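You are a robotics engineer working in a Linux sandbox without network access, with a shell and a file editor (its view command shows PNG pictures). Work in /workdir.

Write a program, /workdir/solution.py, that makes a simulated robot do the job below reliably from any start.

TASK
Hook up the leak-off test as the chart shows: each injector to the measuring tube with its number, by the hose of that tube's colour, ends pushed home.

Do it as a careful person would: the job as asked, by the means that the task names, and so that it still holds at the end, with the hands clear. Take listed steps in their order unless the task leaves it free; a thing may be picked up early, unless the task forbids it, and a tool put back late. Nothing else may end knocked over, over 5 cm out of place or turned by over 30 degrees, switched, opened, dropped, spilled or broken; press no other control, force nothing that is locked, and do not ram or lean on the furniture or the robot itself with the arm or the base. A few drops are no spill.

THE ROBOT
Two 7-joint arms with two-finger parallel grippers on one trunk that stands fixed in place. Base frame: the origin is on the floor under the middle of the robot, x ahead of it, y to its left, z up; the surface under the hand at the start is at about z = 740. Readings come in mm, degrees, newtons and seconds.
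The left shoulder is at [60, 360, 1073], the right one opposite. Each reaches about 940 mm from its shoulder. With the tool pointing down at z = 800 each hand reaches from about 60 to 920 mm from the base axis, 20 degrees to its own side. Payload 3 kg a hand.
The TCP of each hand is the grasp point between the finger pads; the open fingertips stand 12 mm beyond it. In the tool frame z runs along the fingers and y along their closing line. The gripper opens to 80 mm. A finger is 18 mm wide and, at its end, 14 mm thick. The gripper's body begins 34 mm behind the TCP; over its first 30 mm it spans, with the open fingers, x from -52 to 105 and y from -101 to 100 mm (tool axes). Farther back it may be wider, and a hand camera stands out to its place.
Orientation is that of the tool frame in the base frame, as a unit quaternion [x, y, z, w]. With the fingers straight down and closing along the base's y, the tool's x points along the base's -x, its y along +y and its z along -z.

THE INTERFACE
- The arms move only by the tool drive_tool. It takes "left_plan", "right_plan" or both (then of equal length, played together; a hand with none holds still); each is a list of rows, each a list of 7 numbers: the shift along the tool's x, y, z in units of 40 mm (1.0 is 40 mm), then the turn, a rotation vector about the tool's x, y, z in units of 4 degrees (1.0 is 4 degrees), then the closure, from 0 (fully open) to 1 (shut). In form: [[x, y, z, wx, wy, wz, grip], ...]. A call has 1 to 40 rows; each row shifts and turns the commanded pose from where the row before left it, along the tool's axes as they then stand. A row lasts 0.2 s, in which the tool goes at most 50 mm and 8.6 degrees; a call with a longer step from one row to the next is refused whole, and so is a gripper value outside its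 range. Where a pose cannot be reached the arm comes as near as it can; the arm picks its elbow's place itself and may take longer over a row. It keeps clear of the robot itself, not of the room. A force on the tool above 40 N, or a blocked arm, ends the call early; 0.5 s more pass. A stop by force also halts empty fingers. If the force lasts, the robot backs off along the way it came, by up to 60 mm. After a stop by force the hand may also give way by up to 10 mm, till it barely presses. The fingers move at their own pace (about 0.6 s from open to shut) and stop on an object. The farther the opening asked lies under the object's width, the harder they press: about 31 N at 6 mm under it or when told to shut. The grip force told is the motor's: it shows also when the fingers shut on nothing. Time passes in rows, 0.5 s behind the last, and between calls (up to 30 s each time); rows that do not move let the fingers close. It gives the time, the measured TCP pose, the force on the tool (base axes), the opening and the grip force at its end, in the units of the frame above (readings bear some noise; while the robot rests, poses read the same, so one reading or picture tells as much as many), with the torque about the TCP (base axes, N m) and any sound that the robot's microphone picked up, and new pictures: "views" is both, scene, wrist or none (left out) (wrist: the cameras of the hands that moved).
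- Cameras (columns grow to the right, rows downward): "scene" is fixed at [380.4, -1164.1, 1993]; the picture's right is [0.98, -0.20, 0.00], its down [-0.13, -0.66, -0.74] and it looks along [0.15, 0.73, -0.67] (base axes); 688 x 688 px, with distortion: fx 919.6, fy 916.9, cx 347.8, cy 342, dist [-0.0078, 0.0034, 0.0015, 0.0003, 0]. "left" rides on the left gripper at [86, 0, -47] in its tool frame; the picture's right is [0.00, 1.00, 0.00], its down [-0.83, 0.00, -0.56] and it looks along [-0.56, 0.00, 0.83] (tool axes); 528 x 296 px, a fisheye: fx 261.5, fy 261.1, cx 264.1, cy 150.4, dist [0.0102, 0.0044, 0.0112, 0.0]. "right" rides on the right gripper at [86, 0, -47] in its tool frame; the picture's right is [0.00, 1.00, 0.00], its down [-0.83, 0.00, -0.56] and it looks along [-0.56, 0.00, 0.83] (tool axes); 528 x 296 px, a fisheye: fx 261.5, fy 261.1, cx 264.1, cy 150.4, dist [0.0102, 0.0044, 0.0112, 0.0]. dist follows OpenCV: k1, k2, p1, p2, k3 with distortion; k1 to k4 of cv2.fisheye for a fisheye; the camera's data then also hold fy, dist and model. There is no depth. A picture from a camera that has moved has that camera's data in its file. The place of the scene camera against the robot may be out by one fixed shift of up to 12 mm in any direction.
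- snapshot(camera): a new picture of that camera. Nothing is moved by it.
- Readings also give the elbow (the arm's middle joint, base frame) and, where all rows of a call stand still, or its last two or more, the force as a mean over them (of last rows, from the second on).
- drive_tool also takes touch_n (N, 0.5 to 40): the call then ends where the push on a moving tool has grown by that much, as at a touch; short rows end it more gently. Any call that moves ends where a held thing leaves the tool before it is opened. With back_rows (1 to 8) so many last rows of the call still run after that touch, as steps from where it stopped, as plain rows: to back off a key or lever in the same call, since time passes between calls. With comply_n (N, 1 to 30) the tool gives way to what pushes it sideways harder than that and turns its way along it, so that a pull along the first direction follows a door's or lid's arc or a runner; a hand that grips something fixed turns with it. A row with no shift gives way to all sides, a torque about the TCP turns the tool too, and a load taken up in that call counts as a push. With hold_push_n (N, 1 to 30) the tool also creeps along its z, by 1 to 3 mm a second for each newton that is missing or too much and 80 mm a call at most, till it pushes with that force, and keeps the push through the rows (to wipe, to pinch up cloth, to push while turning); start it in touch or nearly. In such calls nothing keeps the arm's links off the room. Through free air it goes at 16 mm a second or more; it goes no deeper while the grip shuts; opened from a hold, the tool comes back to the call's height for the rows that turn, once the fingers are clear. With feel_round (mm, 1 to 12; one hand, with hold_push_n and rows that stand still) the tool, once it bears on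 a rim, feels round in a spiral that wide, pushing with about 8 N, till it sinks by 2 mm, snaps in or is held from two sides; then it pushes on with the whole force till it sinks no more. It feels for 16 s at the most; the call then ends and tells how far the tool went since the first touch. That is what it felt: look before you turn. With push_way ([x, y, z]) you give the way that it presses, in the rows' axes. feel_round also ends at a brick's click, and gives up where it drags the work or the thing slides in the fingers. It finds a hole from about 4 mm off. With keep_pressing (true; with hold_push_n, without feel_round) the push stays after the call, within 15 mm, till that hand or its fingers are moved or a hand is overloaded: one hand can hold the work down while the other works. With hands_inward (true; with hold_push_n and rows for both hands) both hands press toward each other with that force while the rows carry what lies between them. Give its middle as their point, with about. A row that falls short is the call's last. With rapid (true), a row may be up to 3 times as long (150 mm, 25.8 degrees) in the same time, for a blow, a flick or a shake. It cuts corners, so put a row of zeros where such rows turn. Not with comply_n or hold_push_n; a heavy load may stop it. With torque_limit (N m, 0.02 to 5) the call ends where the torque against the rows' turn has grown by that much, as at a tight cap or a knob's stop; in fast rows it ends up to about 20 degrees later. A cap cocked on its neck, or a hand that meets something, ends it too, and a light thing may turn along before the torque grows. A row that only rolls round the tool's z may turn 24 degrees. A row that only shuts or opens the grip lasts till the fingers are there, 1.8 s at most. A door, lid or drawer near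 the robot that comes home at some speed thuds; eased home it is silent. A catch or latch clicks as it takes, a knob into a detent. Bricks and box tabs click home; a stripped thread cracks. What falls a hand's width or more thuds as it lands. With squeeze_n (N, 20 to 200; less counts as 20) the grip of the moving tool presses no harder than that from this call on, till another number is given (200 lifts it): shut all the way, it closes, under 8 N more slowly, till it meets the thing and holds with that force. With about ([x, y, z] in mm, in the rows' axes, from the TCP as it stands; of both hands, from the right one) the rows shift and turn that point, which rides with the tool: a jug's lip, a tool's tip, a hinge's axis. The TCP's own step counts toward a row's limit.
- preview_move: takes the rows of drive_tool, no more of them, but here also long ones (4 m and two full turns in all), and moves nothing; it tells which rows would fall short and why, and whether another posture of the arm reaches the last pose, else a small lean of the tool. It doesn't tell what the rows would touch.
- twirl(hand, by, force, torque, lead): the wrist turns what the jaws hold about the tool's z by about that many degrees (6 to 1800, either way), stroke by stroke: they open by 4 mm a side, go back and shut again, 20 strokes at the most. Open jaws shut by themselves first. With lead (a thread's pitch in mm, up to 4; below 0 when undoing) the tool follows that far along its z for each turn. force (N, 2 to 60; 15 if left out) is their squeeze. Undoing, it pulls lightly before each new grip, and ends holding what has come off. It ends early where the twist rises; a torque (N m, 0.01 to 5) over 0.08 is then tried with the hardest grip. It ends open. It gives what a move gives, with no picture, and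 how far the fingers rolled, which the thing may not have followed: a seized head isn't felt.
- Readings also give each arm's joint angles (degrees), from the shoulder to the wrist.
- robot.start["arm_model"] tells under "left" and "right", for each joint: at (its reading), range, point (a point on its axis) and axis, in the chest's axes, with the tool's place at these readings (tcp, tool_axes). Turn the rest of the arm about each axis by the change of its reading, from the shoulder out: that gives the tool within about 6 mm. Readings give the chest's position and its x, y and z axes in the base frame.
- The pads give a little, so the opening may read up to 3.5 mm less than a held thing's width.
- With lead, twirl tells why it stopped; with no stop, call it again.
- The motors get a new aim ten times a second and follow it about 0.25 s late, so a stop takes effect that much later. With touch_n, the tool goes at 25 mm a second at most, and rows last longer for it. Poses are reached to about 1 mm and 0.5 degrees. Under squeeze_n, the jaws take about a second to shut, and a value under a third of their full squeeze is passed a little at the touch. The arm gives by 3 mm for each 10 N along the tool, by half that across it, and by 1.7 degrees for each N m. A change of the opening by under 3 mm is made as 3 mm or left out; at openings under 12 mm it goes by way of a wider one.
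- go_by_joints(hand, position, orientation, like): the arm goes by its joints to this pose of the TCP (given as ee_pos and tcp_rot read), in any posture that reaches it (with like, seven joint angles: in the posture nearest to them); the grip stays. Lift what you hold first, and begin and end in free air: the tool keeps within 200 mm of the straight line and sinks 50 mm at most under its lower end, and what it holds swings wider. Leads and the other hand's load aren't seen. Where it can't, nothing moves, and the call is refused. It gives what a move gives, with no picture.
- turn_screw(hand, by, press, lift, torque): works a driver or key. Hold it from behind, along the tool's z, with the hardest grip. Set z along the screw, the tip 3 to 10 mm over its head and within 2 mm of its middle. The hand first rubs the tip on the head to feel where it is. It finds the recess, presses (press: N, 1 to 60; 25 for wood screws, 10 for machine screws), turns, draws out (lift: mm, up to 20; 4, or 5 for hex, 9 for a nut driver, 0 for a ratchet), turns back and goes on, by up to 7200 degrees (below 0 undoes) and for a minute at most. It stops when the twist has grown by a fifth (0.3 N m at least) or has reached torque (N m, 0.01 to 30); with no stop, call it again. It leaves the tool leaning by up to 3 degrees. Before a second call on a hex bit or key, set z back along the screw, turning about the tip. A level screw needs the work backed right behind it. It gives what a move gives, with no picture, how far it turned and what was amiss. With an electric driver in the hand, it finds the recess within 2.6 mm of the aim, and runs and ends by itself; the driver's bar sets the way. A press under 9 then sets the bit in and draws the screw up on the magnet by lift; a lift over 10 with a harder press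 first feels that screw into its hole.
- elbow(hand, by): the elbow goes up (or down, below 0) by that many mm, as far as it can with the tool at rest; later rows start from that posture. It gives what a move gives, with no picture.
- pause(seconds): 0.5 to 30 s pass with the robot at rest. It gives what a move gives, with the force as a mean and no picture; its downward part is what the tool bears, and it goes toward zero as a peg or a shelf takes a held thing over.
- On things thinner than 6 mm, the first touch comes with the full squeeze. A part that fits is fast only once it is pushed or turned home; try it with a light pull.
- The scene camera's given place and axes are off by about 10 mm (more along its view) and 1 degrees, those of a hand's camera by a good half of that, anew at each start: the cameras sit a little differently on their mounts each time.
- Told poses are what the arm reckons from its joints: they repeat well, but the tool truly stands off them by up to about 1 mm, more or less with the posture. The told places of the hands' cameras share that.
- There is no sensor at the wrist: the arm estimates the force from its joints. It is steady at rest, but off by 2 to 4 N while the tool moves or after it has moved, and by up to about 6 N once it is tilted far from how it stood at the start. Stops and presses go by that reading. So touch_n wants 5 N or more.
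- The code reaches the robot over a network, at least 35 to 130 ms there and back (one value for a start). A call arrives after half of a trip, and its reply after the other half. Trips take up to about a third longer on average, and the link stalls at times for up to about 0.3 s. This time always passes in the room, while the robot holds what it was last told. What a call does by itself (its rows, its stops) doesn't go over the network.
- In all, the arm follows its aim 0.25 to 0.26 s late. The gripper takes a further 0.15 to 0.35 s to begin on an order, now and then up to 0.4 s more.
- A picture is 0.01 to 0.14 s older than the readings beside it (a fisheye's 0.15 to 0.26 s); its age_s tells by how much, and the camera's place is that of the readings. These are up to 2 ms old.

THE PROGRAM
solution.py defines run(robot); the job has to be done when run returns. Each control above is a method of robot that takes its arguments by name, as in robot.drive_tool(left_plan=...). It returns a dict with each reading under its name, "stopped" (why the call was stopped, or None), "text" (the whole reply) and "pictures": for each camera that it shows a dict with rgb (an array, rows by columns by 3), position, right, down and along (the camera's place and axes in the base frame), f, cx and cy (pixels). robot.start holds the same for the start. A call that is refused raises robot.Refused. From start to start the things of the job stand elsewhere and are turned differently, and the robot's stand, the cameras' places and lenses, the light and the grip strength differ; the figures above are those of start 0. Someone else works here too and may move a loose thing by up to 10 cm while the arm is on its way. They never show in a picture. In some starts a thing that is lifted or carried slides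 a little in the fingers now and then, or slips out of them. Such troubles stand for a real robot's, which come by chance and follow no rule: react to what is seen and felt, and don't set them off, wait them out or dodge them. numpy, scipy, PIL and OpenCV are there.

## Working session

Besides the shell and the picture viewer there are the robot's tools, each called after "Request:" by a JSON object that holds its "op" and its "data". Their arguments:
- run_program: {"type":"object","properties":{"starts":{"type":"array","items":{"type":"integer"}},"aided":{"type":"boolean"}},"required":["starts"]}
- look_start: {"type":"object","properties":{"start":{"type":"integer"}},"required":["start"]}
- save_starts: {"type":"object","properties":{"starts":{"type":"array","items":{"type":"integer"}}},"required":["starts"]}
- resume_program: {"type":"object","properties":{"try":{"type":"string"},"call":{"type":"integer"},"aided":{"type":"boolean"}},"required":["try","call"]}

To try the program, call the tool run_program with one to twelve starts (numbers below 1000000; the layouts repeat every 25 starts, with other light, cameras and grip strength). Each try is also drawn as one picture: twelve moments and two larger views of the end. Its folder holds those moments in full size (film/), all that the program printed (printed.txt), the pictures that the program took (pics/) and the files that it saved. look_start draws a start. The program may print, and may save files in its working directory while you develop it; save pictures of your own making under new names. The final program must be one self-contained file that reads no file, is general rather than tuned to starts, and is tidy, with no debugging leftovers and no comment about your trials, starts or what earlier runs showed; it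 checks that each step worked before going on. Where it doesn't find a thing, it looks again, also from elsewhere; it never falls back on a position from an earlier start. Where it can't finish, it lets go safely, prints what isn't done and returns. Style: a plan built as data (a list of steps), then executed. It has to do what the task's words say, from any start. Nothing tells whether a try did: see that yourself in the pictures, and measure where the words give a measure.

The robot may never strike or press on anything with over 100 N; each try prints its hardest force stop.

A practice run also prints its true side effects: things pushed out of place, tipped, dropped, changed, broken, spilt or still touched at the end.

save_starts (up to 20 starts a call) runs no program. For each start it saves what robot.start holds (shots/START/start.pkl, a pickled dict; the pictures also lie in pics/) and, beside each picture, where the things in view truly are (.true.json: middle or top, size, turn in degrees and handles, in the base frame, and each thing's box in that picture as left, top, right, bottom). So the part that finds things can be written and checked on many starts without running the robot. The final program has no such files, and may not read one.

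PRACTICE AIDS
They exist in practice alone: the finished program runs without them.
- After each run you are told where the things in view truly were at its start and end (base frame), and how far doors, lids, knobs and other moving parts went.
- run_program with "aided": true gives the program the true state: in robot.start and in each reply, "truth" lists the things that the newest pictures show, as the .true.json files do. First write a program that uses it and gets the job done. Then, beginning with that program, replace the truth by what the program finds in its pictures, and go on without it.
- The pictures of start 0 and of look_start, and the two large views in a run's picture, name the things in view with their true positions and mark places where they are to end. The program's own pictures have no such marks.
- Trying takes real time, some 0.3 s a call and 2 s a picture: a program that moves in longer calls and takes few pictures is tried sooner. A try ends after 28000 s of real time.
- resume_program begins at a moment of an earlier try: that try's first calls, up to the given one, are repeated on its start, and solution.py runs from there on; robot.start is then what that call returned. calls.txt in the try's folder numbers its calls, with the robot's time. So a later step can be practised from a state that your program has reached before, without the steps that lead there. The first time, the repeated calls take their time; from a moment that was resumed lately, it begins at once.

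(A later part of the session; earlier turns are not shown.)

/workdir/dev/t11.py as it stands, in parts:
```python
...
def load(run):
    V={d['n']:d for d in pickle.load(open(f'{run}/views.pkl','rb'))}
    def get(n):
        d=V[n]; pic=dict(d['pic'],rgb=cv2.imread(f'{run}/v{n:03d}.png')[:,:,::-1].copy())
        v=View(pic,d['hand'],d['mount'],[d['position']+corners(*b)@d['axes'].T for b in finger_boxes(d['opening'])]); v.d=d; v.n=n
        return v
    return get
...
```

```bash
cd /workdir && cat src/2_see.py
```

```text
# ---------------------------------------------------------------- pictures

def ramp(values, low, high):
    return np.clip((values - low) / (high - low), 0.0, 1.0)


class View:
    """A picture of a hand camera, with its fisheye model and its colour maps."""

    def __init__(self, picture, hand, mount, fingers=()):
        self.hand = hand
        self.rgb = np.asarray(picture['rgb'])
        self.focal = np.array([picture['f'], picture['fy']])
        self.middle = np.array([picture['cx'], picture['cy']])
        self.dist = np.asarray(picture['dist'], float)
        self.told_eye = np.asarray(picture['position'], float)
        self.told_axes = np.stack([picture['right'], picture['down'], picture['along']], axis=1)
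        self.remount(mount)
        self.open = 1.0 - self.cover(fingers)
        self.paint = self.colour_maps()

    def remount(self, mount):
        """Applies a correction of the camera's place and turn on its mount."""
        self.eye = self.told_eye + self.told_axes @ mount[:3]
        self.axes = self.told_axes @ Rotation.from_rotvec(mount[3:], degrees=True).as_matrix()

    def stretch(self, angle):
        return 1.0 + sum(k * angle ** (2 * i + 2) for i, k in enumerate(self.dist))

    def project(self, points):
        local = (points - self.eye) @ self.axes
        off = np.maximum(np.hypot(local[..., 0], local[..., 1]), 1e-9)
        angle = np.arctan2(off, local[..., 2])
        return self.middle + self.focal * local[..., :2] * (angle * self.stretch(angle) / off)[..., None]

    def rays(self, pixels):
        plane = (np.asarray(pixels, float) - self.middle) / self.focal
        off = angle = np.maximum(np.linalg.norm(plane, axis=-1, keepdims=True), 1e-9)
        for _ in range(6):
            angle = off / self.stretch(angle)
        return np.concatenate([plane * np.sin(angle) / off, np.cos(angle)], axis=-1) @ self.axes.T

    def on_level(self, pixels, z):
        rays = self.rays(pixels)
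        return self.eye + rays * (z - self.eye[2]) / np.minimum(rays[..., 2:], -1e-3)

    def sample(self, image, points):
        pixels = self.project(points)
        return map_coordinates(image, [pixels[..., 1], pixels[..., 0]], order=1, cval=0.0)

    def shows(self, points):
        pixels = self.project(points)
        return bool(((pixels > 4) & (pixels < np.array(self.rgb.shape[1::-1]) - 5)).all())

    def cover(self, bodies):
        """A mask of the pixels that convex bodies, each given by its corners, take up."""
        mask = np.zeros(self.rgb.shape[:2], np.uint8)
        for body in bodies:
            pairs = np.array(list(itertools.combinations(body, 2)))
            points = np.linspace(pairs[:, 0], pairs[:, 1], 6).reshape(-1, 3)
            points = points[(points - self.eye) @ self.axes[:, 2] > 5]
            if len(points) > 2:
                cv2.fillConvexPoly(mask, cv2.convexHull(np.round(self.project(points)).astype(np.int32)), 1)
        return mask.astype(np.float32)

    def colour_maps(self):
        smooth = cv2.GaussianBlur(self.rgb.astype(np.float32), (0, 0), 0.7) + 4.0
        red, blue = np.log(smooth[..., 0] / smooth[..., 1]), np.log(smooth[..., 2] / smooth[..., 1])
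        lit = ramp(smooth.max(axis=2), 22, 36)
        yellow = -blue - 1.25 * red
        maps = {
            'red': ramp(red + 0.35 * blue, 0.34, 0.72) * ramp(blue, -0.85, -0.6),
            'blue': ramp(blue - 0.5 * red, 0.12, 0.48) * ramp(-red, -0.25, -0.05),
            'yellow': ramp(yellow, 0.26, 0.7) * ramp(red, -0.15, -0.03),
            'green': ramp(-red, -0.02, 0.4) * ramp(-blue, 0.1, 0.25),
            'wood': ramp(red, 0.1, 0.17) * ramp(-blue, 0.16, 0.24) * ramp(-abs(yellow - 0.05), -0.36, -0.24),
            'metal': ramp(-np.hypot(red, blue), -0.32, -0.16),
        }
        maps = {name: image * lit for name, image in maps.items()}
        maps['hose'] = np.max([maps[colour] for colour in COLOURS], axis=0)
        return maps


# ---------------------------------------------------------------- finding the ports

def dark_dots(rgb):
    """The middles of small dark spots on a plain pale ground."""
    grey = cv2.GaussianBlur(cv2.cvtColor(rgb, cv2.COLOR_RGB2GRAY).astype(np.float32), (0, 0), 0.6)
    square = np.ones((3, 3), np.uint8)
    dots = []
    for size in (7, 13, 21):
        disc = cv2.getStructuringElement(cv2.MORPH_ELLIPSE, (size, size))
        ground = cv2.morphologyEx(grey, cv2.MORPH_CLOSE, disc)
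        depth = (ground - grey) / (ground + 5) * (ground > 40)
        peaks = (depth >= cv2.dilate(depth, disc)) & (depth > 0.3)
        for row, column in np.argwhere(peaks[size:-size, size:-size]) + size:
            if any(abs(column - u) + abs(row - v) < 5 for u, v in dots):
                continue
            window = np.s_[row - size:row + size + 1, column - size:column + size + 1]
            patch, low = grey[window], grey[row, column]
            labels = cv2.connectedComponents((patch < (ground[row, column] + low) / 2).astype(np.uint8))[1]
            spot = (labels == labels[size, size]).astype(np.uint8)
            if spot.sum() > spot[1:-1, 1:-1].sum():
                continue
            spot = cv2.dilate(spot, square)
            rim = cv2.dilate(spot, square) > spot
            level, tint = np.median(patch[rim]), np.median(rgb[window][rim], axis=0)
            if patch[rim].std() > 0.16 * level or np.ptp(tint) > 0.42 * tint.max() or low > 0.68 * level:
                continue
            weight = ramp(-patch, -0.9 * level, -0.8 * low - 0.2 * level) * spot
            rows, columns = np.mgrid[window]
            dots.append((np.average(columns, weights=weight), np.average(rows, weights=weight)))
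    return np.array(dots).reshape(-1, 2)


def rows_seen(view, dots, kind):
    """Every run of four dots that is spaced like this kind of port."""
    points = view.on_level(dots, BENCH + HEIGHT[kind])
    points = points[(np.linalg.norm(points - view.eye, axis=1) < 420) & (points[:, 0] > 550)]
    for first, last in itertools.permutations(points, 2):
        step = (last - first) / 3
        if abs(np.linalg.norm(step) / SPACING[kind] - 1) < 0.12 and abs(step[0]) < 0.4 * step[1]:
            if sum(np.linalg.norm(points - first - i * step, axis=1).min() for i in (1, 2)) < 5:
                yield Row(kind, (first + last) / 2, bearing(step) - 90)


def agreed_row(sightings, kind):
    """The row of ports that at least two pictures agree on, or None."""
    found = [(view, row) for view, dots in sightings for row in rows_seen(view, dots, kind)]
    groups = [[(view, row) for view, row in found if gap(row.centre, seed.centre) < 16] for _, seed in found]
    group = max(groups, key=lambda group: len({view for view, _ in group}), default=[])
    if len({view for view, _ in group}) < 2:
        return None
    return Row(kind, np.mean([row.centre for _, row in group], axis=0), np.mean([row.yaw for _, row in group]))


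def adjust(sightings, rows):
    """Fits the rows and both camera mounts to all the dots.

    Returns the rows, the mounts and how many dots each camera contributed.
    """
    def unpack(x):
        fitted = [Row(row.kind, x[12 + 4 * i:15 + 4 * i], x[15 + 4 * i]) for i, row in enumerate(rows)]
        mounts = {'left': x[:6], 'right': x[6:12]}
        for view, _ in sightings:
            view.remount(mounts[view.hand])
        return fitted, mounts, np.vstack([row.mouths for row in fitted])

    def misfit(x, matches):
        fitted, _, mouths = unpack(x)
        errors = [(view.project(mouths[which]) - dots).ravel() for view, which, dots in matches]
        heights = [row.centre[2] - BENCH - HEIGHT[row.kind] for row in fitted]
        return np.concatenate(errors + [x[:12] * np.tile([0.06] * 3 + [0.6] * 3, 2), heights])

    x = np.concatenate([np.zeros(12)] + [[*row.centre, row.yaw] for row in rows])
    for gate, scale in ((20, 4.0), (8, 1.0), (2.5, 0.5)):
        mouths, matches = unpack(x)[2], []
        for view, dots in sightings:
            if len(dots):
                distances = np.linalg.norm(view.project(mouths)[:, None] - dots, axis=2)
                which = np.nonzero(distances.min(axis=1) < gate)[0]
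                matches.append((view, which, dots[distances.argmin(axis=1)[which]]))
        x = least_squares(misfit, x, args=(matches,), loss='cauchy', f_scale=scale).x
    counts = {hand: sum(len(which) for view, which, _ in matches if view.hand == hand) for hand in ('left', 'right')}
    return (*unpack(x)[:2], counts)


def tube_colours(views, rack):
    """The colour of each tube, read from its label on top of the rack."""
    patch = np.array([(x, y, 12) for x in range(5, 24, 3) for y in range(-12, 13, 3)]) @ frame(rack.yaw).T
    votes = np.array([[sum(view.sample(view.paint[colour], mouth + patch).mean() for view in views)
                       for colour in COLOURS] for mouth in rack.mouths])
    return [COLOURS[i] for i in linear_sum_assignment(-votes)[1]]


# ---------------------------------------------------------------- finding the hose ends

FLANK = np.array([(along, side, 0.0) for side in (-1, 1) for along in np.linspace(-0.75, 0.75, 6)])
ARC = np.array([(1.0, np.cos(angle), np.sin(angle)) for angle in np.radians([25, 40, 53, 127, 140, 155])])


def outline(eye, end, margins):
    """Points on the outline of the sleeve as seen from eye, grown by each margin: flanks, then faces."""
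    side = unit(np.cross(end.axis, eye - end.centre))
    ahead = (eye - end.centre) @ end.axis
    shape = np.vstack([FLANK] + [ARC * (way, 1, -1 if ahead * way > HALF else 1) for way in (-1, 1)])
    sizes = np.add.outer(margins, [HALF, RADIUS, RADIUS])
    return end.centre + (sizes[:, None] * shape) @ np.stack([end.axis, side, np.cross(side, end.axis)])


def edge_offsets(view, end, width):
    """How far the coloured patch reaches beyond each point of the outline."""
    points = outline(view.eye, end, np.linspace(-width, width, 5))
    offsets = (view.sample(view.paint[end.colour], points).mean(axis=0) - 0.5) * 2 * width
    return offsets * view.sample(view.open, points).min(axis=0)


def likeness(view, end):
    """How well the picture shows a sleeve there, from 0 to 1."""
    margin = max(1.6, 1.6 * gap(view.eye, end.centre) / view.focal[0])
    points = outline(view.eye, end, np.array([-4.5, -margin, margin]))
    core, inner, outer = view.sample(view.paint[end.colour], points)
    seen = view.sample(view.open, points).min(axis=0)
    contrast = np.clip(np.minimum(core, inner) - outer, 0, 1) * seen
    parts = [part.sum() / max(weight.sum(), 2) for part, weight in zip(np.split(contrast, 4), np.split(seen, 4))]
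    return float(np.mean(parts) * 0.7 + np.sort(parts)[1] * 0.3)


def slopes(function, step=0.2):
    """A Jacobian by differences wide enough to span the grain of a picture."""
    def jacobian(x, *args):
        base = function(x, *args)
        return np.stack([(function(x + change, *args) - base) / step for change in np.eye(len(x)) * step], axis=1)
    return jacobian


def fit_end(views, end, trust=0.01):
    """Fits the sleeve's outline to the pictures, starting from a guess that is trusted so much."""
    across = np.linalg.svd(end.axis[None])[2][1:]

    def shaped(x):
        return End(end.colour, end.centre + x[:3], unit(end.axis + x[3:] @ across / HALF))

    def misfit(x, width):
        errors = [edge_offsets(view, shaped(x), width) * min(1.0, 150 / gap(view.eye, end.centre)) for view in views]
        return np.concatenate(errors + [x * trust * (1, 1, 1, 5, 5)])

    x = np.zeros(5)
    for width in (4.0, 1.5):
        x = least_squares(misfit, x, slopes(misfit), args=(width,), loss='soft_l1', f_scale=0.4, ftol=1e-4, max_nfev=25).x
    return replace(shaped(x), score=float(np.median([likeness(view, shaped(x)) for view in views])))


def dangling_ends(views, colour, below):
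    """The ends of this colour that hang tip down under a point."""
    span = np.arange(-160, 161, 5)
    points = below + grid(span, span, np.arange(-520, -100, 6))
    votes = 0.0
    for view in views:
        mask = cv2.resize(view.paint[colour] * view.open, None, fx=2, fy=2) > 0.5
        depth = cv2.resize(cv2.distanceTransform(mask.astype(np.uint8), cv2.DIST_L2, 5) / 2, view.open.shape[::-1])
        radius = view.sample(depth, points) * np.linalg.norm(points - view.eye, axis=-1) / view.focal[0]
        votes = votes + ramp(radius, 2.5, 6.5) * ramp(-radius, -12, -9)
    peaks = (votes >= maximum_filter(votes, 7)) & (votes > 1.1)
    ends = []
    for centre in points[peaks][np.argsort(-votes[peaks])[:12]]:
        end = fit_end(views, End(colour, centre, -Z), trust=0.03)
        if end.score > 0.5 and end.axis[2] < -0.7:
            ends.append(end)
    ends.sort(key=lambda end: -end.score)
    return [end for i, end in enumerate(ends) if all(gap(end.centre, other.centre) > 20 for other in ends[:i])]


# ---------------------------------------------------------------- finding a hose on the bench

@dataclass
class Piece:
    """A straight piece of hose: how clearly it is seen, and how much lies where the fingers would go."""
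    centre: np.ndarray
    yaw: float
    score: float
    clutter: float


def band_kernels(yaw, pitch):
    """Averaging kernels along a line: over a hose, just beside it, and under the two fingers."""
    along, across = np.abs(grid(*[np.arange(-32, 33, pitch)] * 2, [0])[:, :, 0] @ frame(yaw)).transpose(2, 0, 1)[:2]
    bands = [ramp(-along, -length - pitch, -length) * ramp(-abs(across - middle), -width - pitch, -width)
             for length, middle, width in ((10, 0, 0.5), (8, 5.5, 0.5), (10.5, 16.5, 8))]
    return [band / band.sum() for band in bands]


def find_pieces(views, colour, middle, reach, pitch=1.0):
    """The pieces of a hose that all these pictures show at the height of middle, within reach of it."""
    points = middle + grid(np.arange(-reach[0], reach[0], pitch), np.arange(-reach[1], reach[1], pitch), [0])[:, :, 0]
    own, wood, hose = ([view.sample(view.paint[name] * view.open, points) for view in views]
                       for name in (colour, 'wood', 'hose'))
    taken = np.maximum(np.mean(hose, axis=0), 0.4 * (1 - np.max(wood, axis=0)))
    yaws, scores, clutter = np.arange(0, 180, 7.5), [], []
    for yaw in yaws:
        over, beside, fingers = band_kernels(yaw, pitch)
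        scores.append(np.min([cv2.filter2D(image, -1, over - beside) for image in own], axis=0))
        clutter.append(cv2.filter2D(taken, -1, fingers))
    best, score = np.argmax(scores, axis=0), np.max(scores, axis=0)
    peaks = np.argwhere((score >= maximum_filter(score, 4)) & (score > 0.45))
    return [Piece(points[i, j], yaws[best[i, j]], float(score[i, j]), float(clutter[best[i, j]][i, j])) for i, j in peaks]
```

```bash
cd /workdir && ls dev runs v | head -120 && cat dev/debug.py dev/build.sh dev/lg.sh dev/vs.sh dev/load.py dev/kin.py
```

```text
dev:
build.sh
cam.py
debug.py
e1.py
e2.py
exp.sh
explib.py
kin.py
lg.sh
lib0.py
load.py
mont.py
ov.sh
sheet.py
t1.py
t10.py
t11.py
t12.py
t13.py
t14.py
t2.py
t3.py
t4.py
t5.py
t6.py
t7.py
t8.py
t9.py
top.py
vs.sh

runs:
002_start1
004_start0
005_start0
005_start1
005_start21
005_start22
005_start3
005_start9
006_start0
007_start0
008_start0
009_start0
010_start0
010_start13
010_start3
010_start9
011_start0
012_start0
013_start0
014_start0
014_start13
014_start16
014_start22
014_start3
014_start9

v:
a.png
b.png
m0.png
m1.png
m2.png
z.png


# ======== debug wrapper (dev builds only)
import time as _time, pickle as _pickle, traceback as _tb
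_LOG = open('log.txt', 'w'); _S = {'t': 0, 'n': 0, 'truth': None, 'views': []}
def _f(v):
    if isinstance(v, End): return f"End({v.colour[:1]} {np.round(v.centre,1).tolist()} {np.round(v.axis*100).astype(int).tolist()} s{v.score:.2f})"
    if isinstance(v, Piece): return f"Pc(z{v.centre[2]:.0f} s{v.score:.2f} c{v.clutter:.2f})"
    if isinstance(v, Pose): return f"P({np.round(v.position).astype(int).tolist()} {v.yaw:.0f} {v.pitch:.0f})"
    if isinstance(v, Arm): return v.hand[0].upper()
    if isinstance(v, View): return f"v{v.n}"
    if isinstance(v, Port): return f"{v.kind[0]}{v.number}"
    if isinstance(v, np.ndarray): return str(np.round(v, 1).tolist())
    if isinstance(v, (list, tuple)): return '[' + ' '.join(_f(x) for x in v) + ']'
    if isinstance(v, float): return f'{v:.2f}'
    return str(v)
def say(*a): print(f"#{_S['n']} {_S['t']:.0f}s", *[_f(x) for x in a], file=_LOG, flush=True)
def _things():
    T = _S['truth'] or []
    return T.get('things', T) if isinstance(T, dict) else T
class _Proxy:
    def __init__(s, robot): s._r = robot; s.start = robot.start; s.Refused = robot.Refused
    def __getattr__(s, name):
        def call(**kw):
            r = getattr(s._r, name)(**kw); _S['n'] += 1
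            _S['t'] = r.get('time_s', _S['t'])
            if r.get('truth'): _S['truth'] = r['truth']
            extra = [l for l in r['text'].split('\n') if l and not l.startswith(('time_s', 'left_', 'right_', 'chest', 'left joints', 'right joints', 'pictures', 'truth', 'stops so far'))]
            if name != 'snapshot' and (extra or r['stopped']) and extra != ['heard: snap']: say('   !!', ''.join(k[0].upper() for k in kw if 'plan' in k), str(extra)[:260])
            _S['last'] = r
            return r
        return call
def _trace(cls, name, enter=True):
    if not hasattr(cls, name): return
    f = getattr(cls, name)
    def g(self, *a, **k):
        if enter: say(name, *a)
        try: r = f(self, *a, **k)
        except Setback as e:
            if not getattr(e, 'told', 0): say('  XX', name, str(e)[:100]); e.told = 1
            raise
        if r is not None: say('  ->', name, r)
        return r
    setattr(cls, name, g)
for _n in ('pick', 'plug', 'unplug', 'let_go', 'park'): _trace(Job, _n)
for _n in ('survey', 'best_hold', 'spot_end', 'take', 'take_ends', 'lift', 'inspect'): _trace(Job, _n, False)
Job.note = lambda self, *a: say('    ', *a)
_take = Job.take
def _take2(self, taker, holder, colour):
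    _take(self, taker, holder, colour)
    E = [t for t in _things() if t['name'] == colour + ' hose end']
    t = min(E, key=lambda t: gap(t['centre'], taker.position)) if E else None
    say('   took', taker, taker.pose, taker.held, float(taker.opening), *(['true', (np.array(t['centre']) - taker.position) @ taker.axes] if t else []))
Job.take = _take2
_push = Job.push_home
def _push2(self, arm, port, home):
    if _S['truth']:
        self.look(arm); E = [t for t in _things() if t['name'] == port.colour + ' hose end']
        if E:
            t = min(E, key=lambda t: gap(t['centre'], arm.position)); say('   true held', (np.array(t['centre']) - arm.position) @ arm.axes, 'tilt', t['tilt'])
    return _push(self, arm, port, home)
Job.push_home = _push2
_look = Rig.look
def _look2(self, arm):
    v = _look(self, arm); v.n = _S['n']
    _S['views'].append(dict(n=v.n, hand=arm.hand, position=arm.position, axes=arm.axes, opening=arm.opening, mount=arm.mount, pose=(arm.pose.position, arm.pose.yaw, arm.pose.pitch), truth=_things(), pic={k: x for k, x in _S['last']['pictures'][arm.hand].items() if k != 'rgb'}))
    cv2.imwrite(f'v{v.n:03d}.png', v.rgb[:, :, ::-1])
    return v
Rig.look = _look2
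_drive = Rig.drive
def _drive2(self, paths, *a, **k):
    r = _drive(self, paths, *a, **k)
    for arm, path in paths.items():
        e = arm.position - path[-1].position
        if k.get('touch_n', 0) < 20 and (r or np.linalg.norm(e) > 4.5 or np.linalg.norm(arm.force) > 11): say('     drive', arm, path[-1], 'err', e, 'F', arm.force, 'o', float(arm.opening), np.round(_S['last'][arm.hand + '_joint angles']).astype(int))
    return r
Rig.drive = _drive2
_jaws = Rig.jaws
def _jaws2(self, arm, g):
    _jaws(self, arm, g)
    if g == 0 and arm.position[2] < 900: say('     shut', arm, arm.pose, 'z', float(arm.position[2]), 'F', arm.force, 'o', float(arm.opening))
Rig.jaws = _jaws2
_np = Job.number_ports
def _np2(self, c):
    _np(self, c); say('kit', [(r.centre, float(r.yaw)) for r in self.rows], [a.mount for a in self.arms], c)
Job.number_ports = _np2
_run = run
def run(robot):
    t = _time.time()
    try: _run(_Proxy(robot))
    except Exception: print(_tb.format_exc()[-900:])
    _pickle.dump(_S['views'], open('views.pkl', 'wb'))
    print('calls', _S['n'], 'pics', len(_S['views']), 'sim', _S['t'], 'real', round(_time.time() - t))
#!/bin/bash
cd /workdir
python3 - "$1" <<'P'
import sys,glob
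s='\n\n\n'.join(open(f).read().strip('\n') for f in sorted(glob.glob('src/*.py')))+'\n'
if sys.argv[1]=='dbg': s+=open('dev/debug.py').read()
open('solution.py','w').write(s)
compile(s,'solution.py','exec')
P
#!/bin/bash
awk -v a=${2:-0} -v b=${3:-9999} '{n=substr($1,2)+0; if(n>=a&&n<=b) print}' /workdir/runs/$1/log.txt | sed -E 's/\.0([],])/\1/g; s/, /,/g; s/ [0-9]+s +/ /; s/([0-9]\.[0-9])[0-9]( |$)/\1\2/g' | awk '{ if (NF==3 && $2 ~ /^-?[0-9.]+$/) printf "(%s,%s)", $2, $3; else print }' | cut -c1-${4:-200}
#!/bin/bash
# vs.sh run from to [cols] [scale] [out]: contact sheet of the pictures between two calls
cd /workdir; python3 dev/sheet.py v/${6:-a}.png ${4:-4} ${5:-0.75} $(for n in $(seq $2 $3); do f=$(printf 'runs/%s/v%03d.png' $1 $n); [ -f $f ] && echo $f; done)
import sys,pickle,json,time; sys.path.insert(0,'/workdir/dev')
from sheet import sheet
import glob
exec('\n\n'.join(open(f).read() for f in sorted(glob.glob('/workdir/src/*.py'))))
import re
def load(run):
    V={}
    for d in pickle.load(open(f'{run}/views.pkl','rb')):
        V[d['n']]=d
    def get(n):
        d=V[n]; pic=dict(d['pic'],rgb=cv2.imread(f'{run}/v{n:03d}.png')[:,:,::-1].copy())
        v=View(pic,d['hand'],d['mount'],[d['position']+corners(*b)@d['axes'].T for b in finger_boxes(d['opening'])]); v.d=d; v.n=n
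        return v
    get.V=V
    line=[l for l in open(f'{run}/log.txt') if ' kit ' in l][-1]
    x=[float(a) for a in re.findall(r'-?\d+\.\d+',line)]
    class R: start=pickle.load(open('/workdir/shots/0/start.pkl','rb'))
    job=Job(R); job.rows=[Row('tube',np.array(x[:3]),x[3]),Row('injector',np.array(x[4:7]),x[7])]; job.number_ports(['green','yellow','blue','red'])
    return get,job
def tends(d,colour):
    T=d['truth'] or []
    hose=[np.array(c) for t in T if t['name']==colour+' hose' for c in t['corners']]; out=[]
    for t in T:
        if t['name']==colour+' hose end':
            c=np.array(t['centre']); h=min(hose,key=lambda p:gap(p,c)) if hose else c+Z
            out.append((c,unit(c-h) if gap(h,c)<30 else None,t['tilt']))
    return out
import numpy as np
from scipy.spatial.transform import Rotation as Rot
def spin(a,t):
    K=np.array([[0,-a[2],a[1]],[a[2],0,-a[0]],[-a[1],a[0],0]])
    return np.eye(3)+np.sin(t)*K+(1-np.cos(t))*K@K
class Chain:
    def __init__(s,start,hand):
        m=start['arm_model'][hand]; o=np.array(start['chest position'])
        s.at=np.radians(m['at']); s.lim=np.radians(m['range']); s.pt=np.array(m['point'])+o
        s.ax=np.array(m['axis']); s.ax/=np.linalg.norm(s.ax,axis=1)[:,None]
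        s.p=np.array(m['tcp'])+o; s.R=Rot.from_matrix(np.array(m['tool_axes']).T).as_matrix()
    def fk(s,q):
        R=np.eye(3); t=np.zeros(3); A=np.zeros((7,3)); P=np.zeros((7,3))
        for i in range(7):
            A[i]=R@s.ax[i]; P[i]=R@s.pt[i]+t
            R=R@spin(s.ax[i],q[i]-s.at[i]); t=P[i]-R@s.pt[i]
        return R@s.p+t,R@s.R,A,P
    def ik(s,p,R,q,it=60):
        q=np.array(q,float); mid=s.lim.mean(1); half=(s.lim[:,1]-s.lim[:,0])/2
        for k in range(it):
            x,Q,A,P=s.fk(q)
            e=np.concatenate([(p-x)/300,Rot.from_matrix(R@Q.T).as_rotvec()])
            J=np.vstack([np.cross(A,x-P).T/300,A.T])
            Ji=J.T@np.linalg.inv(J@J.T+1e-3*np.eye(6))
            m=half-abs(q-mid); g=-np.sign(q-mid)*np.exp(-np.maximum(m,0)/0.2)
            d=Ji@e+((np.eye(7)-Ji@J)@g*0.3 if k<it-8 else 0)
            q=np.clip(q+d*min(1,0.4/max(abs(d).max(),1e-9)),s.lim[:,0],s.lim[:,1])
        m=np.degrees(half-abs(q-mid))
        return q,(m.min() if np.linalg.norm(e)<3e-3 else -np.linalg.norm(e)*300),P
```

```bash
cd /workdir && for s in 0 3 9 13 16 22; do echo "== $s"; grep -v "^#\|^ " runs/014_start$s/printed.txt | head -40 | cut -c1-200; done; nproc; free -g
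```

```text
== 0
Setback: the end did not snap into injector 1
Setback: the dangling red end was missed
Setback: the dangling red end was missed
Setback: the dangling red end was missed
Setback: no dangling end of the red hose is seen
Setback: the dangling red end was missed
Setback: the end did not snap into injector 2
Setback: no dangling end of the blue hose is seen
Setback: no dangling end of the blue hose is seen
Setback: no dangling end of the blue hose is seen
Setback: no dangling end of the blue hose is seen
Setback: no dangling end of the blue hose is seen
Setback: a hand did not get where it was sent
Setback: a hand did not get where it was sent
Setback: a hand did not get where it was sent
Setback: a hand did not get where it was sent
Setback: a hand did not get where it was sent
Setback: a hand did not get where it was sent
Setback: a hand did not get where it was sent
Setback: a hand did not get where it was sent
Setback: a hand did not get where it was sent
Setback: a hand did not get where it was sent
Setback: a hand did not get where it was sent
Setback: a hand did not get where it was sent
Setback: a hand did not get where it was sent
Setback: a hand did not get where it was sent
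Setback: a hand did not get where it was sent
Not done: red hose to tube 1
Not done: blue hose to tube 2
Not done: yellow hose to tube 3
Not done: green hose to tube 4
Not done: red hose to injector 1
Not done: blue hose to injector 2
Not done: yellow hose to injector 3
Not done: green hose to injector 4
calls 468 pics 138 sim 747.6 real 1599
== 3
Setback: the end did not snap into injector 1
Setback: a hand did not get where it was sent
Setback: the move was stopped: stopped in row 6 (right hand): the force on the tool passed its limit at 40 N (the readings are from after the stop) (hand on the other arm); the commanded pose is now t
Setback: a hand did not get where it was sent
Setback: a hand did not get where it was sent
Setback: a hand did not get where it was sent
Setback: a hand did not get where it was sent
Setback: a hand did not get where it was sent
Setback: a hand did not get where it was sent
Setback: a hand did not get where it was sent
Setback: a hand did not get where it was sent
Setback: a hand did not get where it was sent
Setback: the dangling yellow end was missed
Setback: the dangling yellow end was missed
Setback: the dangling yellow end was missed
Setback: the end did not snap into injector 3
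Setback: no dangling end of the yellow hose is seen
Setback: a hand did not get where it was sent
Setback: a hand did not get where it was sent
Setback: a hand did not get where it was sent
Setback: a hand did not get where it was sent
Setback: a hand did not get where it was sent
Setback: a hand did not get where it was sent
Setback: a hand did not get where it was sent
Setback: a hand did not get where it was sent
Setback: a hand did not get where it was sent
Setback: a hand did not get where it was sent
Not done: blue hose to tube 2
Not done: yellow hose to tube 3
Not done: green hose to tube 4
Not done: red hose to injector 1
Not done: blue hose to injector 2
Not done: yellow hose to injector 3
Not done: green hose to injector 4
calls 428 pics 121 sim 693.6 real 1558
== 9
Setback: the end did not snap into injector 1
Setback: no dangling end of the red hose is seen
Setback: the end did not snap into injector 1
Setback: no dangling end of the red hose is seen
Setback: the end did not snap into tube 1
Setback: no dangling end of the red hose is seen
Setback: the dangling blue end was missed
Setback: the dangling blue end was missed
Setback: a hand did not get where it was sent
Setback: the dangling blue end was missed
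Setback: the dangling blue end was missed
Setback: a hand did not get where it was sent
Setback: the dangling yellow end was missed
Setback: the end did not snap into injector 3
Setback: the dangling yellow end was missed
Setback: the end did not snap into tube 3
Setback: no dangling end of the yellow hose is seen
Setback: the dangling yellow end was missed
Setback: the end did not snap into tube 4
Setback: the dangling green end was missed
Setback: the end did not snap into injector 4
Setback: the dangling green end was missed
Setback: the dangling green end was missed
Setback: the end did not snap into injector 4
Not done: red hose to tube 1
Not done: blue hose to tube 2
Not done: yellow hose to tube 3
Not done: red hose to injector 1
Not done: blue hose to injector 2
Not done: yellow hose to injector 3
Not done: green hose to injector 4
calls 844 pics 222 sim 1350.1 real 3163
== 13
Setback: the end did not snap into tube 1
Setback: the dangling red end was missed
Setback: the dangling blue end was missed
Setback: the end did not snap into injector 2
Setback: no dangling end of the blue hose is seen
Setback: no dangling end of the blue hose is seen
Setback: no dangling end of the blue hose is seen
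Setback: no dangling end of the blue hose is seen
Setback: the dangling yellow end was missed
Setback: the end did not snap into injector 3
Setback: the dangling yellow end was missed
Setback: the dangling yellow end was missed
Setback: the dangling yellow end was missed
Setback: the dangling yellow end was missed
Setback: the dangling green end was missed
Setback: the end did not snap into injector 4
Setback: no dangling end of the green hose is seen
Setback: no dangling end of the green hose is seen
Setback: no dangling end of the green hose is seen
Setback: no dangling end of the green hose is seen
Not done: blue hose to tube 2
Not done: yellow hose to tube 3
Not done: green hose to tube 4
Not done: blue hose to injector 2
Not done: yellow hose to injector 3
Not done: green hose to injector 4
calls 685 pics 202 sim 1103.7 real 2478
== 16
Setback: the end did not snap into injector 1
Setback: no dangling end of the red hose is seen
Setback: no dangling end of the red hose is seen
Setback: no dangling end of the red hose is seen
Setback: no dangling end of the red hose is seen
Setback: no dangling end of the red hose is seen
Setback: no dangling end of the yellow hose is seen
Setback: the end did not snap into tube 3
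Setback: no dangling end of the yellow hose is seen
Setback: the dangling yellow end was missed
Setback: the dangling yellow end was missed
Setback: the dangling yellow end was missed
Not done: red hose to tube 1
Not done: yellow hose to tube 3
Not done: red hose to injector 1
Not done: yellow hose to injector 3
calls 527 pics 163 sim 828.7 real 1770
== 22
Setback: no dangling end of the red hose is seen
Setback: a hand did not get where it was sent
Setback: the dangling yellow end was missed
Setback: a hand did not get where it was sent
Setback: a hand did not get where it was sent
Setback: a hand did not get where it was sent
Setback: a hand did not get where it was sent
Setback: a hand did not get where it was sent
Setback: a hand did not get where it was sent
Not done: green hose to tube 4
Not done: green hose to injector 4
calls 372 pics 123 sim 577.9 real 1095
2
               total        used        free      shared  buff/cache   available
Mem:               3           0           3           0           0           3
Swap:              0           0           0
```

```bash
cd /workdir && dev/lg.sh 014_start9 0 420 170 | grep -v "best_hold" | head -120
```

```text
#32 kit [[[743.6,-29.4,874.1] 0.00] [[749.5,245.4,864.8] 0.06]] [[-2.3,-1.3,2.6,-0.4,0.5,0.2] [2.9,3.2,12.8,0,-0.3,-0]] [green yellow blue red]
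#32 pick red
#46 shut R P([496,-101,752] 82 0) z 752.6 F [-0.1,0.6,0] o 3.8
#55 -> spot_end End(r [610.3,16,1251.7] [-13,69,-72] s0.63)
#65 took L P([609,22,1256] -80 41) End(r [0.7,-0,8.1] [76,0,65] s0.81) 13.0 true [0.2,0.2,7.7]
#75 -> spot_end End(r [596.8,6.4,960.9] [-5,8,-100] s0.96)
#85 took R P([595,1,970] 80 52) End(r [1.8,0,8.4] [76,0,65] s0.81) 12.7 true [1.6,-0,9.4]
#85 plug tube 1
#88 true held [2.6,-0.7,8.1] tilt 92
(8.6,14.6)(10.0,18.1)(10.0,19.3)(7.5,8.1)(5.5,15.5)(2.9,17.7)(0.8,23.9)#106 seated 0.3
#108 plug injector 1
#111 true held [-0.2,1,10.2] tilt 3
(10.0,9.7)(8.1,5.9)(10.3,8.7)(10.5,10.7)(9.4,7.5)#127 XX plug the end did not snap into injector 1
#127 unplug t1
#132 shut R P([725,34,879] 180 -40) z 880.5 F [-2.6,-2.3,0] o 12.7
#133 !! R ['heard: pop']
#147 XX spot_end no dangling end of the red hose is seen
#155 -> spot_end End(r [655.2,-85.7,981.1] [67,-9,-74] s0.96)
#165 took L P([653,-75,990] -80 62) End(r [0.2,-0,8.2] [78,0,62] s0.87) 12.4 true [4.6,1.6,13.5]
#165 plug tube 1
#168 true held [-0.2,-0.2,11.9] tilt 89
(10.6,16.6)(6.9,11.2)(5.7,18.9)(4.7,27.0)(0.2,27.6)#180 seated 0.6
#182 plug injector 1
#185 true held [4.9,1.4,13.3] tilt 8
#186 drive L P([745,152,898] -45 51) err [1.3,0,4.5] F [0.6,1.3,0.2] o 12.4 [148,-54,-136,108,-58,-8,2]
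(10.2,13.9)#190 drive L P([743,154,898] -45 51) err [0.4,-2.3,-4] F [4.1,-1.9,-4.7] o 12.7 [150,-53,-138,108,-57,-10,3]
#191 drive L P([743,154,898] -45 51) err [-1.1,-0,-3.3] F [1.8,-2.4,-11.8] o 12.7 [147,-54,-136,108,-58,-8,2]
(11.6,14.5)(15.6,18.6)(15.2,21.1)(11.2,10.9)#202 drive L P([743,148,898] -45 51) err [0.6,3.2,-2.9] F [4.9,2.7,-12] o 12.7 [149,-53,-138,108,-57,-9,2]
#203 XX plug the end did not snap into injector 1
#203 unplug t1
#208 shut R P([725,33,879] 180 -40) z 880.2 F [-1.8,-2,0.7] o 13.0
#209 !! R ['heard: pop']
#223 XX spot_end no dangling end of the red hose is seen
#233 -> spot_end End(r [656.6,-88.5,986.1] [13,32,-94] s0.55)
#243 took L P([654,-78,986] -80 91) End(r [1,0,9.8] [68,0,73] s1.00) 12.7 true [0.9,1.6,16.2]
#243 plug tube 1
#246 true held [1.1,-0.3,9.4] tilt 96
(8.0,11.1)(9.6,19.5)(9.4,19.9)(6.5,7.9)(5.1,16.1)(4.3,22.7)(4.0,35.0)#261 XX plug the end did not snap into tube 1
#275 XX spot_end no dangling end of the red hose is seen
#275 let_go
#280 pick blue
#295 shut L P([601,454,750] -90 0) z 752.5 F [0.7,1.6,0.2] o 3.8
#304 -> spot_end End(b [611.8,-14.3,1249.1] [-10,-46,-88] s0.90)
#314 XX take the dangling blue end was missed
#323 -> spot_end End(b [611.9,-15.5,1248.3] [-13,-49,-86] s0.91)
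#333 XX take the dangling blue end was missed
#342 -> spot_end End(b [612,-14,1250.1] [-9,-43,-90] s0.86)
#345 !! R ['right hand out of reach,approached as far as the arm can: row 9 (row 9: joint 1 at its end (1 is at the shoulder); short by 3.0 mm and 2.0 degrees)']
#345 drive R P([657,-68,1285] 130 35) err [1.4,-60.6,-0.1] F [0.2,-0.1,-1.3] o 79.9 [164,-52,-101,38,-19,116,-86]
#346 !! R ['right hand out of reach,approached as far as the arm can: row 1 (row 1: joint 1 at its end (1 is at the shoulder); short by 14.0 mm and 1.0 degrees)']
#346 drive R P([657,-68,1285] 130 35) err [0.2,-54.3,-0.2] F [1.4,0.6,0.1] o 79.9 [164,-54,-94,38,-24,117,-84]
#346 XX take a hand did not get where it was sent
#354 -> spot_end End(b [611.5,-14.4,1248.8] [-12,-47,-87] s0.91)
#364 XX take the dangling blue end was missed
#373 -> spot_end End(b [612.2,-13.2,1249.5] [-9,-42,-90] s0.87)
#383 XX take the dangling blue end was missed
#392 -> spot_end End(b [611.7,-12.9,1249.4] [-10,-43,-90] s0.91)
#395 !! R ['right hand out of reach,approached as far as the arm can: row 9 (row 9: joint 1 at its end (1 is at the shoulder); short by 4.0 mm and 2.0 degrees)']
#395 drive R P([657,-67,1284] 130 35) err [1.2,-58.4,-2.2] F [1,1,0.1] o 79.9 [163,-55,-93,38,-25,117,-84]
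#396 !! R ['right hand out of reach,approached as far as the arm can: row 1 (row 1: joint 1 at its end (1 is at the shoulder); short by 23.0 mm and 1.0 degrees)']
#396 drive R P([657,-67,1284] 130 35) err [0.2,-52.2,-1.7] F [0.1,-2.1,0.4] o 79.9 [164,-55,-94,37,-25,117,-84]
#396 XX take a hand did not get where it was sent
#396 let_go
#398 drive L P([577,200,820] -80 0) err [-4.2,1.7,1.2] F [0,1.5,-1] o 3.8 [37,24,-18,129,16,28,-75]
#402 pick yellow
#417 shut L P([477,331,752] -75 0) z 752.7 F [-0.5,-1.1,-0.4] o 3.8
```

```bash
cd /workdir && python3 -c "
import pickle,numpy as np
s=pickle.load(open('shots/0/start.pkl','rb'))
for h in ('left','right'):
    m=s['arm_model'][h]
    print(h)
    for k in m: print(' ',k,np.round(m[k],2).tolist())
print([k for k in s])
for i in range(0,25,3):
    s=pickle.load(open(f'shots/{i}/start.pkl','rb')); print(i,s['left_ee_pos'],s['left_joint angles'],s['right_ee_pos'],s['right_joint angles'],s['chest position'])
"; grep -h "drive [LR]" runs/014_*/log.txt | sed -E 's/\.0([],])/\1/g; s/, /,/g' | awk '{print $4,$5,$6,$7,$NF}' | sort | uniq | head -100
```

```text
left
  at [-0.42, -8.88, 2.7, 122.65, 0.44, 66.21, 2.08]
  range [[-164.0, 164.0], [-99.0, 99.0], [-164.0, 164.0], [6.0, 174.0], [-164.0, 164.0], [-33.0, 179.0], [-209.0, 119.0]]
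  point [[60.0, 360.0, 0.0], [60.0, 360.0, 0.0], [11.2, 359.6, 312.2], [92.7, 356.4, 324.9], [477.1, 341.8, 245.6], [477.1, 341.8, 245.6], [565.0, 338.7, 138.6]]
  axis [[0.0, 0.0, -1.0], [-0.01, 1.0, 0.0], [0.15, 0.0, -0.99], [0.04, 1.0, 0.01], [-0.91, 0.03, 0.4], [0.04, 1.0, 0.0], [-0.0, -0.0, 1.0]]
L P([559,68,994] -45 35) [126,-22,-103,138,-50,7,19]
L P([577,200,820] -80 0) [155,-32,-131,95,-163,-33,118]
L P([577,200,820] -80 0) [156,-32,-132,96,-164,-33,118]
L P([577,200,820] -80 0) [162,-28,-140,97,-160,-33,120]
L P([577,200,820] -80 0) [163,-28,-141,97,-161,-33,119]
L P([577,200,820] -80 0) [163,-28,-141,97,-161,-33,120]
L P([577,200,820] -80 0) [163,-28,-141,98,-162,-33,119]
L P([577,200,820] -80 0) [37,24,-18,129,16,28,-75]
L P([615,502,1410] -80 28) [-163,-38,92,49,74,132,-107]
L P([615,502,1410] -80 28) [-164,-38,92,48,74,132,-107]
L P([615,70,1350] -80 28) [28,6,-9,77,25,84,-60]
L P([617,107,1030] -60 30) [157,-31,-132,96,-164,-33,119]
L P([617,107,1030] -60 30) [158,-30,-135,96,-164,-32,120]
L P([617,107,1030] -60 30) [159,-29,-136,96,-163,-32,120]
L P([617,107,1030] -60 30) [159,-30,-135,96,-164,-32,120]
L P([617,107,1030] -60 30) [160,-29,-137,96,-163,-33,120]
L P([617,107,1030] -60 30) [162,-27,-140,97,-160,-32,120]
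L P([617,107,1030] -60 30) [162,-28,-139,96,-162,-33,120]
L P([617,107,1030] -60 30) [162,-28,-139,97,-161,-32,120]
L P([617,107,1030] -60 30) [162,-28,-139,97,-161,-33,120]
L P([617,107,1030] -60 30) [163,-28,-140,96,-161,-33,120]
L P([617,149,1030] -60 30) [155,-36,-128,92,-164,-32,115]
L P([617,149,1030] -60 30) [155,-38,-126,91,-164,-33,114]
L P([617,149,1030] -60 30) [156,-31,-131,95,-164,-32,119]
L P([617,149,1030] -60 30) [156,-31,-132,95,-164,-33,119]
L P([617,149,1030] -60 30) [156,-32,-130,94,-164,-33,118]
L P([617,149,1030] -60 30) [156,-32,-131,94,-164,-33,118]
L P([617,149,1030] -60 30) [156,-32,-131,94,-164,-33,119]
L P([617,149,1030] -60 30) [156,-32,-131,95,-164,-33,118]
L P([617,149,1030] -60 30) [156,-33,-130,94,-164,-33,117]
L P([617,149,1030] -60 30) [156,-34,-129,93,-164,-33,117]
L P([617,149,1030] -60 30) [156,-35,-128,93,-164,-33,116]
L P([627,200,820] -80 0) [131,-71,-108,111,-79,67,-23]
L P([627,200,820] -80 0) [164,-39,-135,87,-163,-32,116]
L P([627,200,820] -80 0) [164,-39,-135,87,-163,-33,116]
L P([627,200,820] -80 0) [164,-39,-136,87,-163,-33,116]
L P([627,200,820] -80 0) [164,-41,-134,85,-163,-31,115]
L P([627,200,820] -80 0) [164,-42,-134,85,-163,-32,115]
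L P([667,49,1030] -60 30) [164,-42,-133,84,-163,-31,115]
L P([667,49,1030] -60 30) [164,-49,-128,80,-164,-32,109]
L P([667,7,1030] -60 30) [164,-40,-134,86,-163,-32,115]
L P([667,7,1030] -60 30) [164,-40,-135,86,-163,-32,116]
L P([667,7,1030] -60 30) [164,-41,-134,85,-163,-32,115]
L P([667,7,1030] -60 30) [164,-41,-134,86,-163,-31,115]
L P([707,137,1000] 0 -30) [164,-74,-93,57,-56,115,46]
L P([707,137,1000] 0 -30) [164,-74,-93,58,-56,114,46]
L P([707,137,1000] 0 -30) [164,-75,-93,57,-57,115,46]
L P([707,137,1000] 0 -30) [164,-75,-93,57,-57,115,47]
L P([707,137,1000] 0 -30) [164,-76,-90,57,-59,116,47]
L P([707,137,1000] 0 -30) [164,-76,-91,57,-59,116,46]
L P([707,137,1000] 0 -30) [164,-76,-91,57,-59,116,47]
L P([707,137,1000] 0 -30) [164,-77,-89,57,-61,117,47]
L P([743,148,898] -45 51) [149,-53,-138,108,-57,-9,2]
L P([743,154,898] -45 51) [147,-54,-136,108,-58,-8,2]
L P([743,154,898] -45 51) [150,-53,-138,108,-57,-10,3]
L P([743,349,898] -45 48) [110,-77,-110,111,-66,20,-22]
L P([745,152,898] -45 51) [148,-54,-136,108,-58,-8,2]
L P([796,217,884] -45 51) [-36,59,53,105,4,-2,-63]
L P([797,-48,897] -45 50) [163,-84,-111,74,-96,23,22]
L P([797,-48,897] -45 50) [163,-86,-109,73,-97,24,21]
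R P([450,-480,1110] 45 15) [-13,-34,-5,146,8,59,-65]
R P([450,-480,1110] 45 15) [-4,-31,-16,145,7,58,-68]
R P([597,-220,1350] 80 28) [100,15,-109,86,43,96,-83]
R P([657,-67,1284] 130 35) [163,-55,-93,38,-25,117,-84]
R P([657,-67,1284] 130 35) [164,-55,-94,37,-25,117,-84]
R P([657,-68,1285] 130 35) [164,-52,-101,38,-19,116,-86]
R P([657,-68,1285] 130 35) [164,-54,-94,38,-24,117,-84]
R P([682,-151,980] 180 -39) [41,4,-21,95,13,81,-92]
R P([682,-151,980] 180 -39) [46,6,-24,113,-3,59,-113]
R P([682,-151,980] 180 -39) [46,6,-25,111,-2,61,-112]
R P([682,-151,980] 180 -39) [46,7,-24,114,-3,58,-114]
R P([682,-151,980] 180 -39) [46,7,-24,114,-6,56,-115]
R P([682,-151,980] 180 -39) [46,8,-24,114,-7,54,-115]
R P([682,-151,980] 180 -39) [47,7,-25,108,-1,65,-111]
R P([682,-151,980] 180 -39) [47,7,-25,109,-4,61,-113]
R P([682,-151,980] 180 -39) [47,7,-26,101,4,73,-105]
R P([682,-151,980] 180 -39) [47,8,-24,112,-5,58,-114]
R P([682,-151,980] 180 -39) [47,8,-25,104,-2,66,-111]
R P([682,-151,980] 180 -39) [47,8,-26,97,5,77,-104]
R P([682,-193,980] 180 -39) [42,6,-24,121,-12,45,-122]
R P([682,-193,980] 180 -39) [42,7,-24,122,-16,41,-123]
R P([682,-193,980] 180 -39) [43,6,-24,120,-12,46,-121]
R P([682,-193,980] 180 -39) [43,7,-24,122,-16,40,-123]
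R P([682,-193,980] 180 -39) [44,6,-24,120,-12,46,-121]
R P([682,-193,980] 180 -39) [44,7,-24,119,-12,47,-120]
R P([682,-193,980] 180 -39) [44,7,-24,122,-15,41,-122]
R P([682,-193,980] 180 -39) [44,7,-25,121,-15,41,-122]
R P([682,-193,980] 180 -39) [45,6,-24,115,-4,56,-115]
R P([682,-193,980] 180 -39) [45,8,-24,120,-15,42,-122]
R P([707,-123,1000] 0 -30) [163,-74,-94,54,-56,116,43]
R P([707,-123,1000] 0 -30) [164,-74,-94,54,-57,117,43]
R P([707,-123,1000] 0 -30) [164,-74,-95,53,-56,117,42]
R P([707,-123,1000] 0 -30) [164,-74,-95,53,-56,117,43]
R P([707,-123,1000] 0 -30) [164,-75,-94,53,-57,117,43]
R P([707,-123,1000] 0 -30) [164,-75,-94,54,-57,117,43]
R P([710,-167,957] 180 -40) [11,24,3,114,-75,14,-97]
R P([710,-167,957] 180 -40) [12,23,2,114,-75,12,-97]
R P([724,-93,882] 180 -41) [-9,41,33,104,-97,27,-83]
R P([729,-293,980] 180 -40) [27,16,-22,124,-17,9,-148]
R P([729,-293,980] 180 -40) [28,17,-22,124,-18,7,-148]Traceback (most recent call last):
  File "<string>", line 7, in <module>
    for k in m: print(' ',k,np.round(m[k],2).tolist())
                            ~~~~~~~~^^^^^^^^
    return _wrapfunc(a, 'round', decimals=decimals, out=out)
    return _wrapit(obj, method, *args, **kwds)
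    result = getattr(arr, method)(*args, **kwds)
numpy._core._exceptions._UFuncOutputCastingError: Cannot cast ufunc 'multiply' output from dtype('float64') to dtype('bool') with casting rule 'same_kind'
```

```bash
cd /workdir && ls runs/014_start9 | head -8; ls runs/014_start9/film | head -20; head -c 1500 runs/014_start9/calls.txt; cat dev/t10.py | head -60
```

```text
calls.txt
film
film.png
log.txt
pics
printed.txt
solution.py
v003.png
00_0s.png
01_41s.png
02_94s.png
03_139s.png
04_223s.png
05_306s.png
06_471s.png
07_653s.png
08_809s.png
09_945s.png
10_1167s.png
11_1350s.png
1 2.3 s drive_tool
2 4.7 s drive_tool
3 4.7 s snapshot
4 6.5 s drive_tool
5 6.6 s snapshot
6 8.8 s drive_tool
7 8.8 s snapshot
8 11.2 s drive_tool
9 11.2 s snapshot
10 13.7 s drive_tool
11 13.7 s snapshot
12 16.1 s drive_tool
13 16.1 s snapshot
14 18.1 s drive_tool
15 18.2 s snapshot
16 20.2 s drive_tool
17 20.2 s snapshot
18 24.2 s drive_tool
19 27.2 s drive_tool
20 27.2 s snapshot
21 29.4 s drive_tool
22 29.5 s snapshot
23 31.9 s drive_tool
24 31.9 s snapshot
25 34.3 s drive_tool
26 34.4 s snapshot
27 36.8 s drive_tool
28 36.8 s snapshot
29 38.8 s drive_tool
30 38.8 s snapshot
31 40.8 s drive_tool
32 40.9 s snapshot
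33 44.4 s drive_tool
34 44.4 s snapshot
35 44.5 s snapshot
36 48.7 s drive_tool
37 52.6 s drive_tool
38 52.7 s snapshot
39 54.2 s drive_tool
40 54.3 s snapshot
41 55.8 s drive_tool
42 55.9 s snapshot
43 57.8 s drive_tool
44 59.9 s drive_tool
45 61.5 s drive_tool
46 62.6 s drive_tool
47 70.4 s drive_tool
48 71.7 s drive_tool
49 73.2 s drive_tool
50 75.4 s drive_tool
51 75.4 s snapshot
52 77.2 s drive_tool
53 77.2 s snapshot
54 79.0 s drive_tool
55 79.0 s snapshot
56 82.3 s drive_tool
57 82.4 s snapshot
58 85.5 s drive_tool
59 85.5 s snapshot
60 86.9 s drive_tool
61 88.7 s drive_tool
62 88.7 s snapshot
63 90.3 s drive_tool
64 90.4 s snapshot
65 91.6 s drive_tool
66 94.3 s drive_tool
67 95.7 s drive_tool
68 98.0 s drive_tool
69 99.1 s drive_tool
70 101.7 s drive_tool
71 101.7 s snapshot
72 103.5 s drive_tool
73 103.5 s snapshot
74 105.2 s drive_tool
75 105.3 s snapimport sys,pickle; sys.path.insert(0,'dev')
exec(open('dev/load.py').read()); from kin import Chain
st=pickle.load(open('shots/0/start.pkl','rb'))
C={h:Chain(st,h) for h in ('left','right')}
print(np.degrees(C['left'].lim).round().tolist())
def t(h,x,y,z,yaw,pitch):
    c=C[h]; q=c.at.copy(); p0=Pose(c.p,0,0); goal=Pose(np.array([x,y,z],float),yaw,pitch)
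    for p in between([p0,goal],60,15): q,m,P=c.ik(p.position,p.axes,q,it=14)
    q,m,P=c.ik(p.position,p.axes,q)
    print(h[0],x,y,z,yaw,pitch,'margin',round(m),np.degrees(q).round().astype(int).tolist(),'elbow',P[3].round().astype(int).tolist())
for a in [(580,0,950,-45,50),(580,0,950,-80,50),(580,0,950,-80,70),(580,0,1100,-45,50),(580,0,1100,-80,70),(630,-100,950,-45,50),(580,80,1380,-70,25),(630,80,1380,-70,25),(630,0,1380,-70,30),(580,0,1400,-90,45),(630,0,1450,-80,70)]: t('left',*a)
for a in [(580,0,950,45,50),(580,0,950,80,50),(580,-80,1380,70,25),(600,0,1420,180,-40),(630,0,1420,180,-60),(735,33,881,180,-40),(785,33,881,180,-40),(735,-293,881,180,-40),(785,-293,881,180,-40),(785,33,881,0,12)]: t('right',*a)
```

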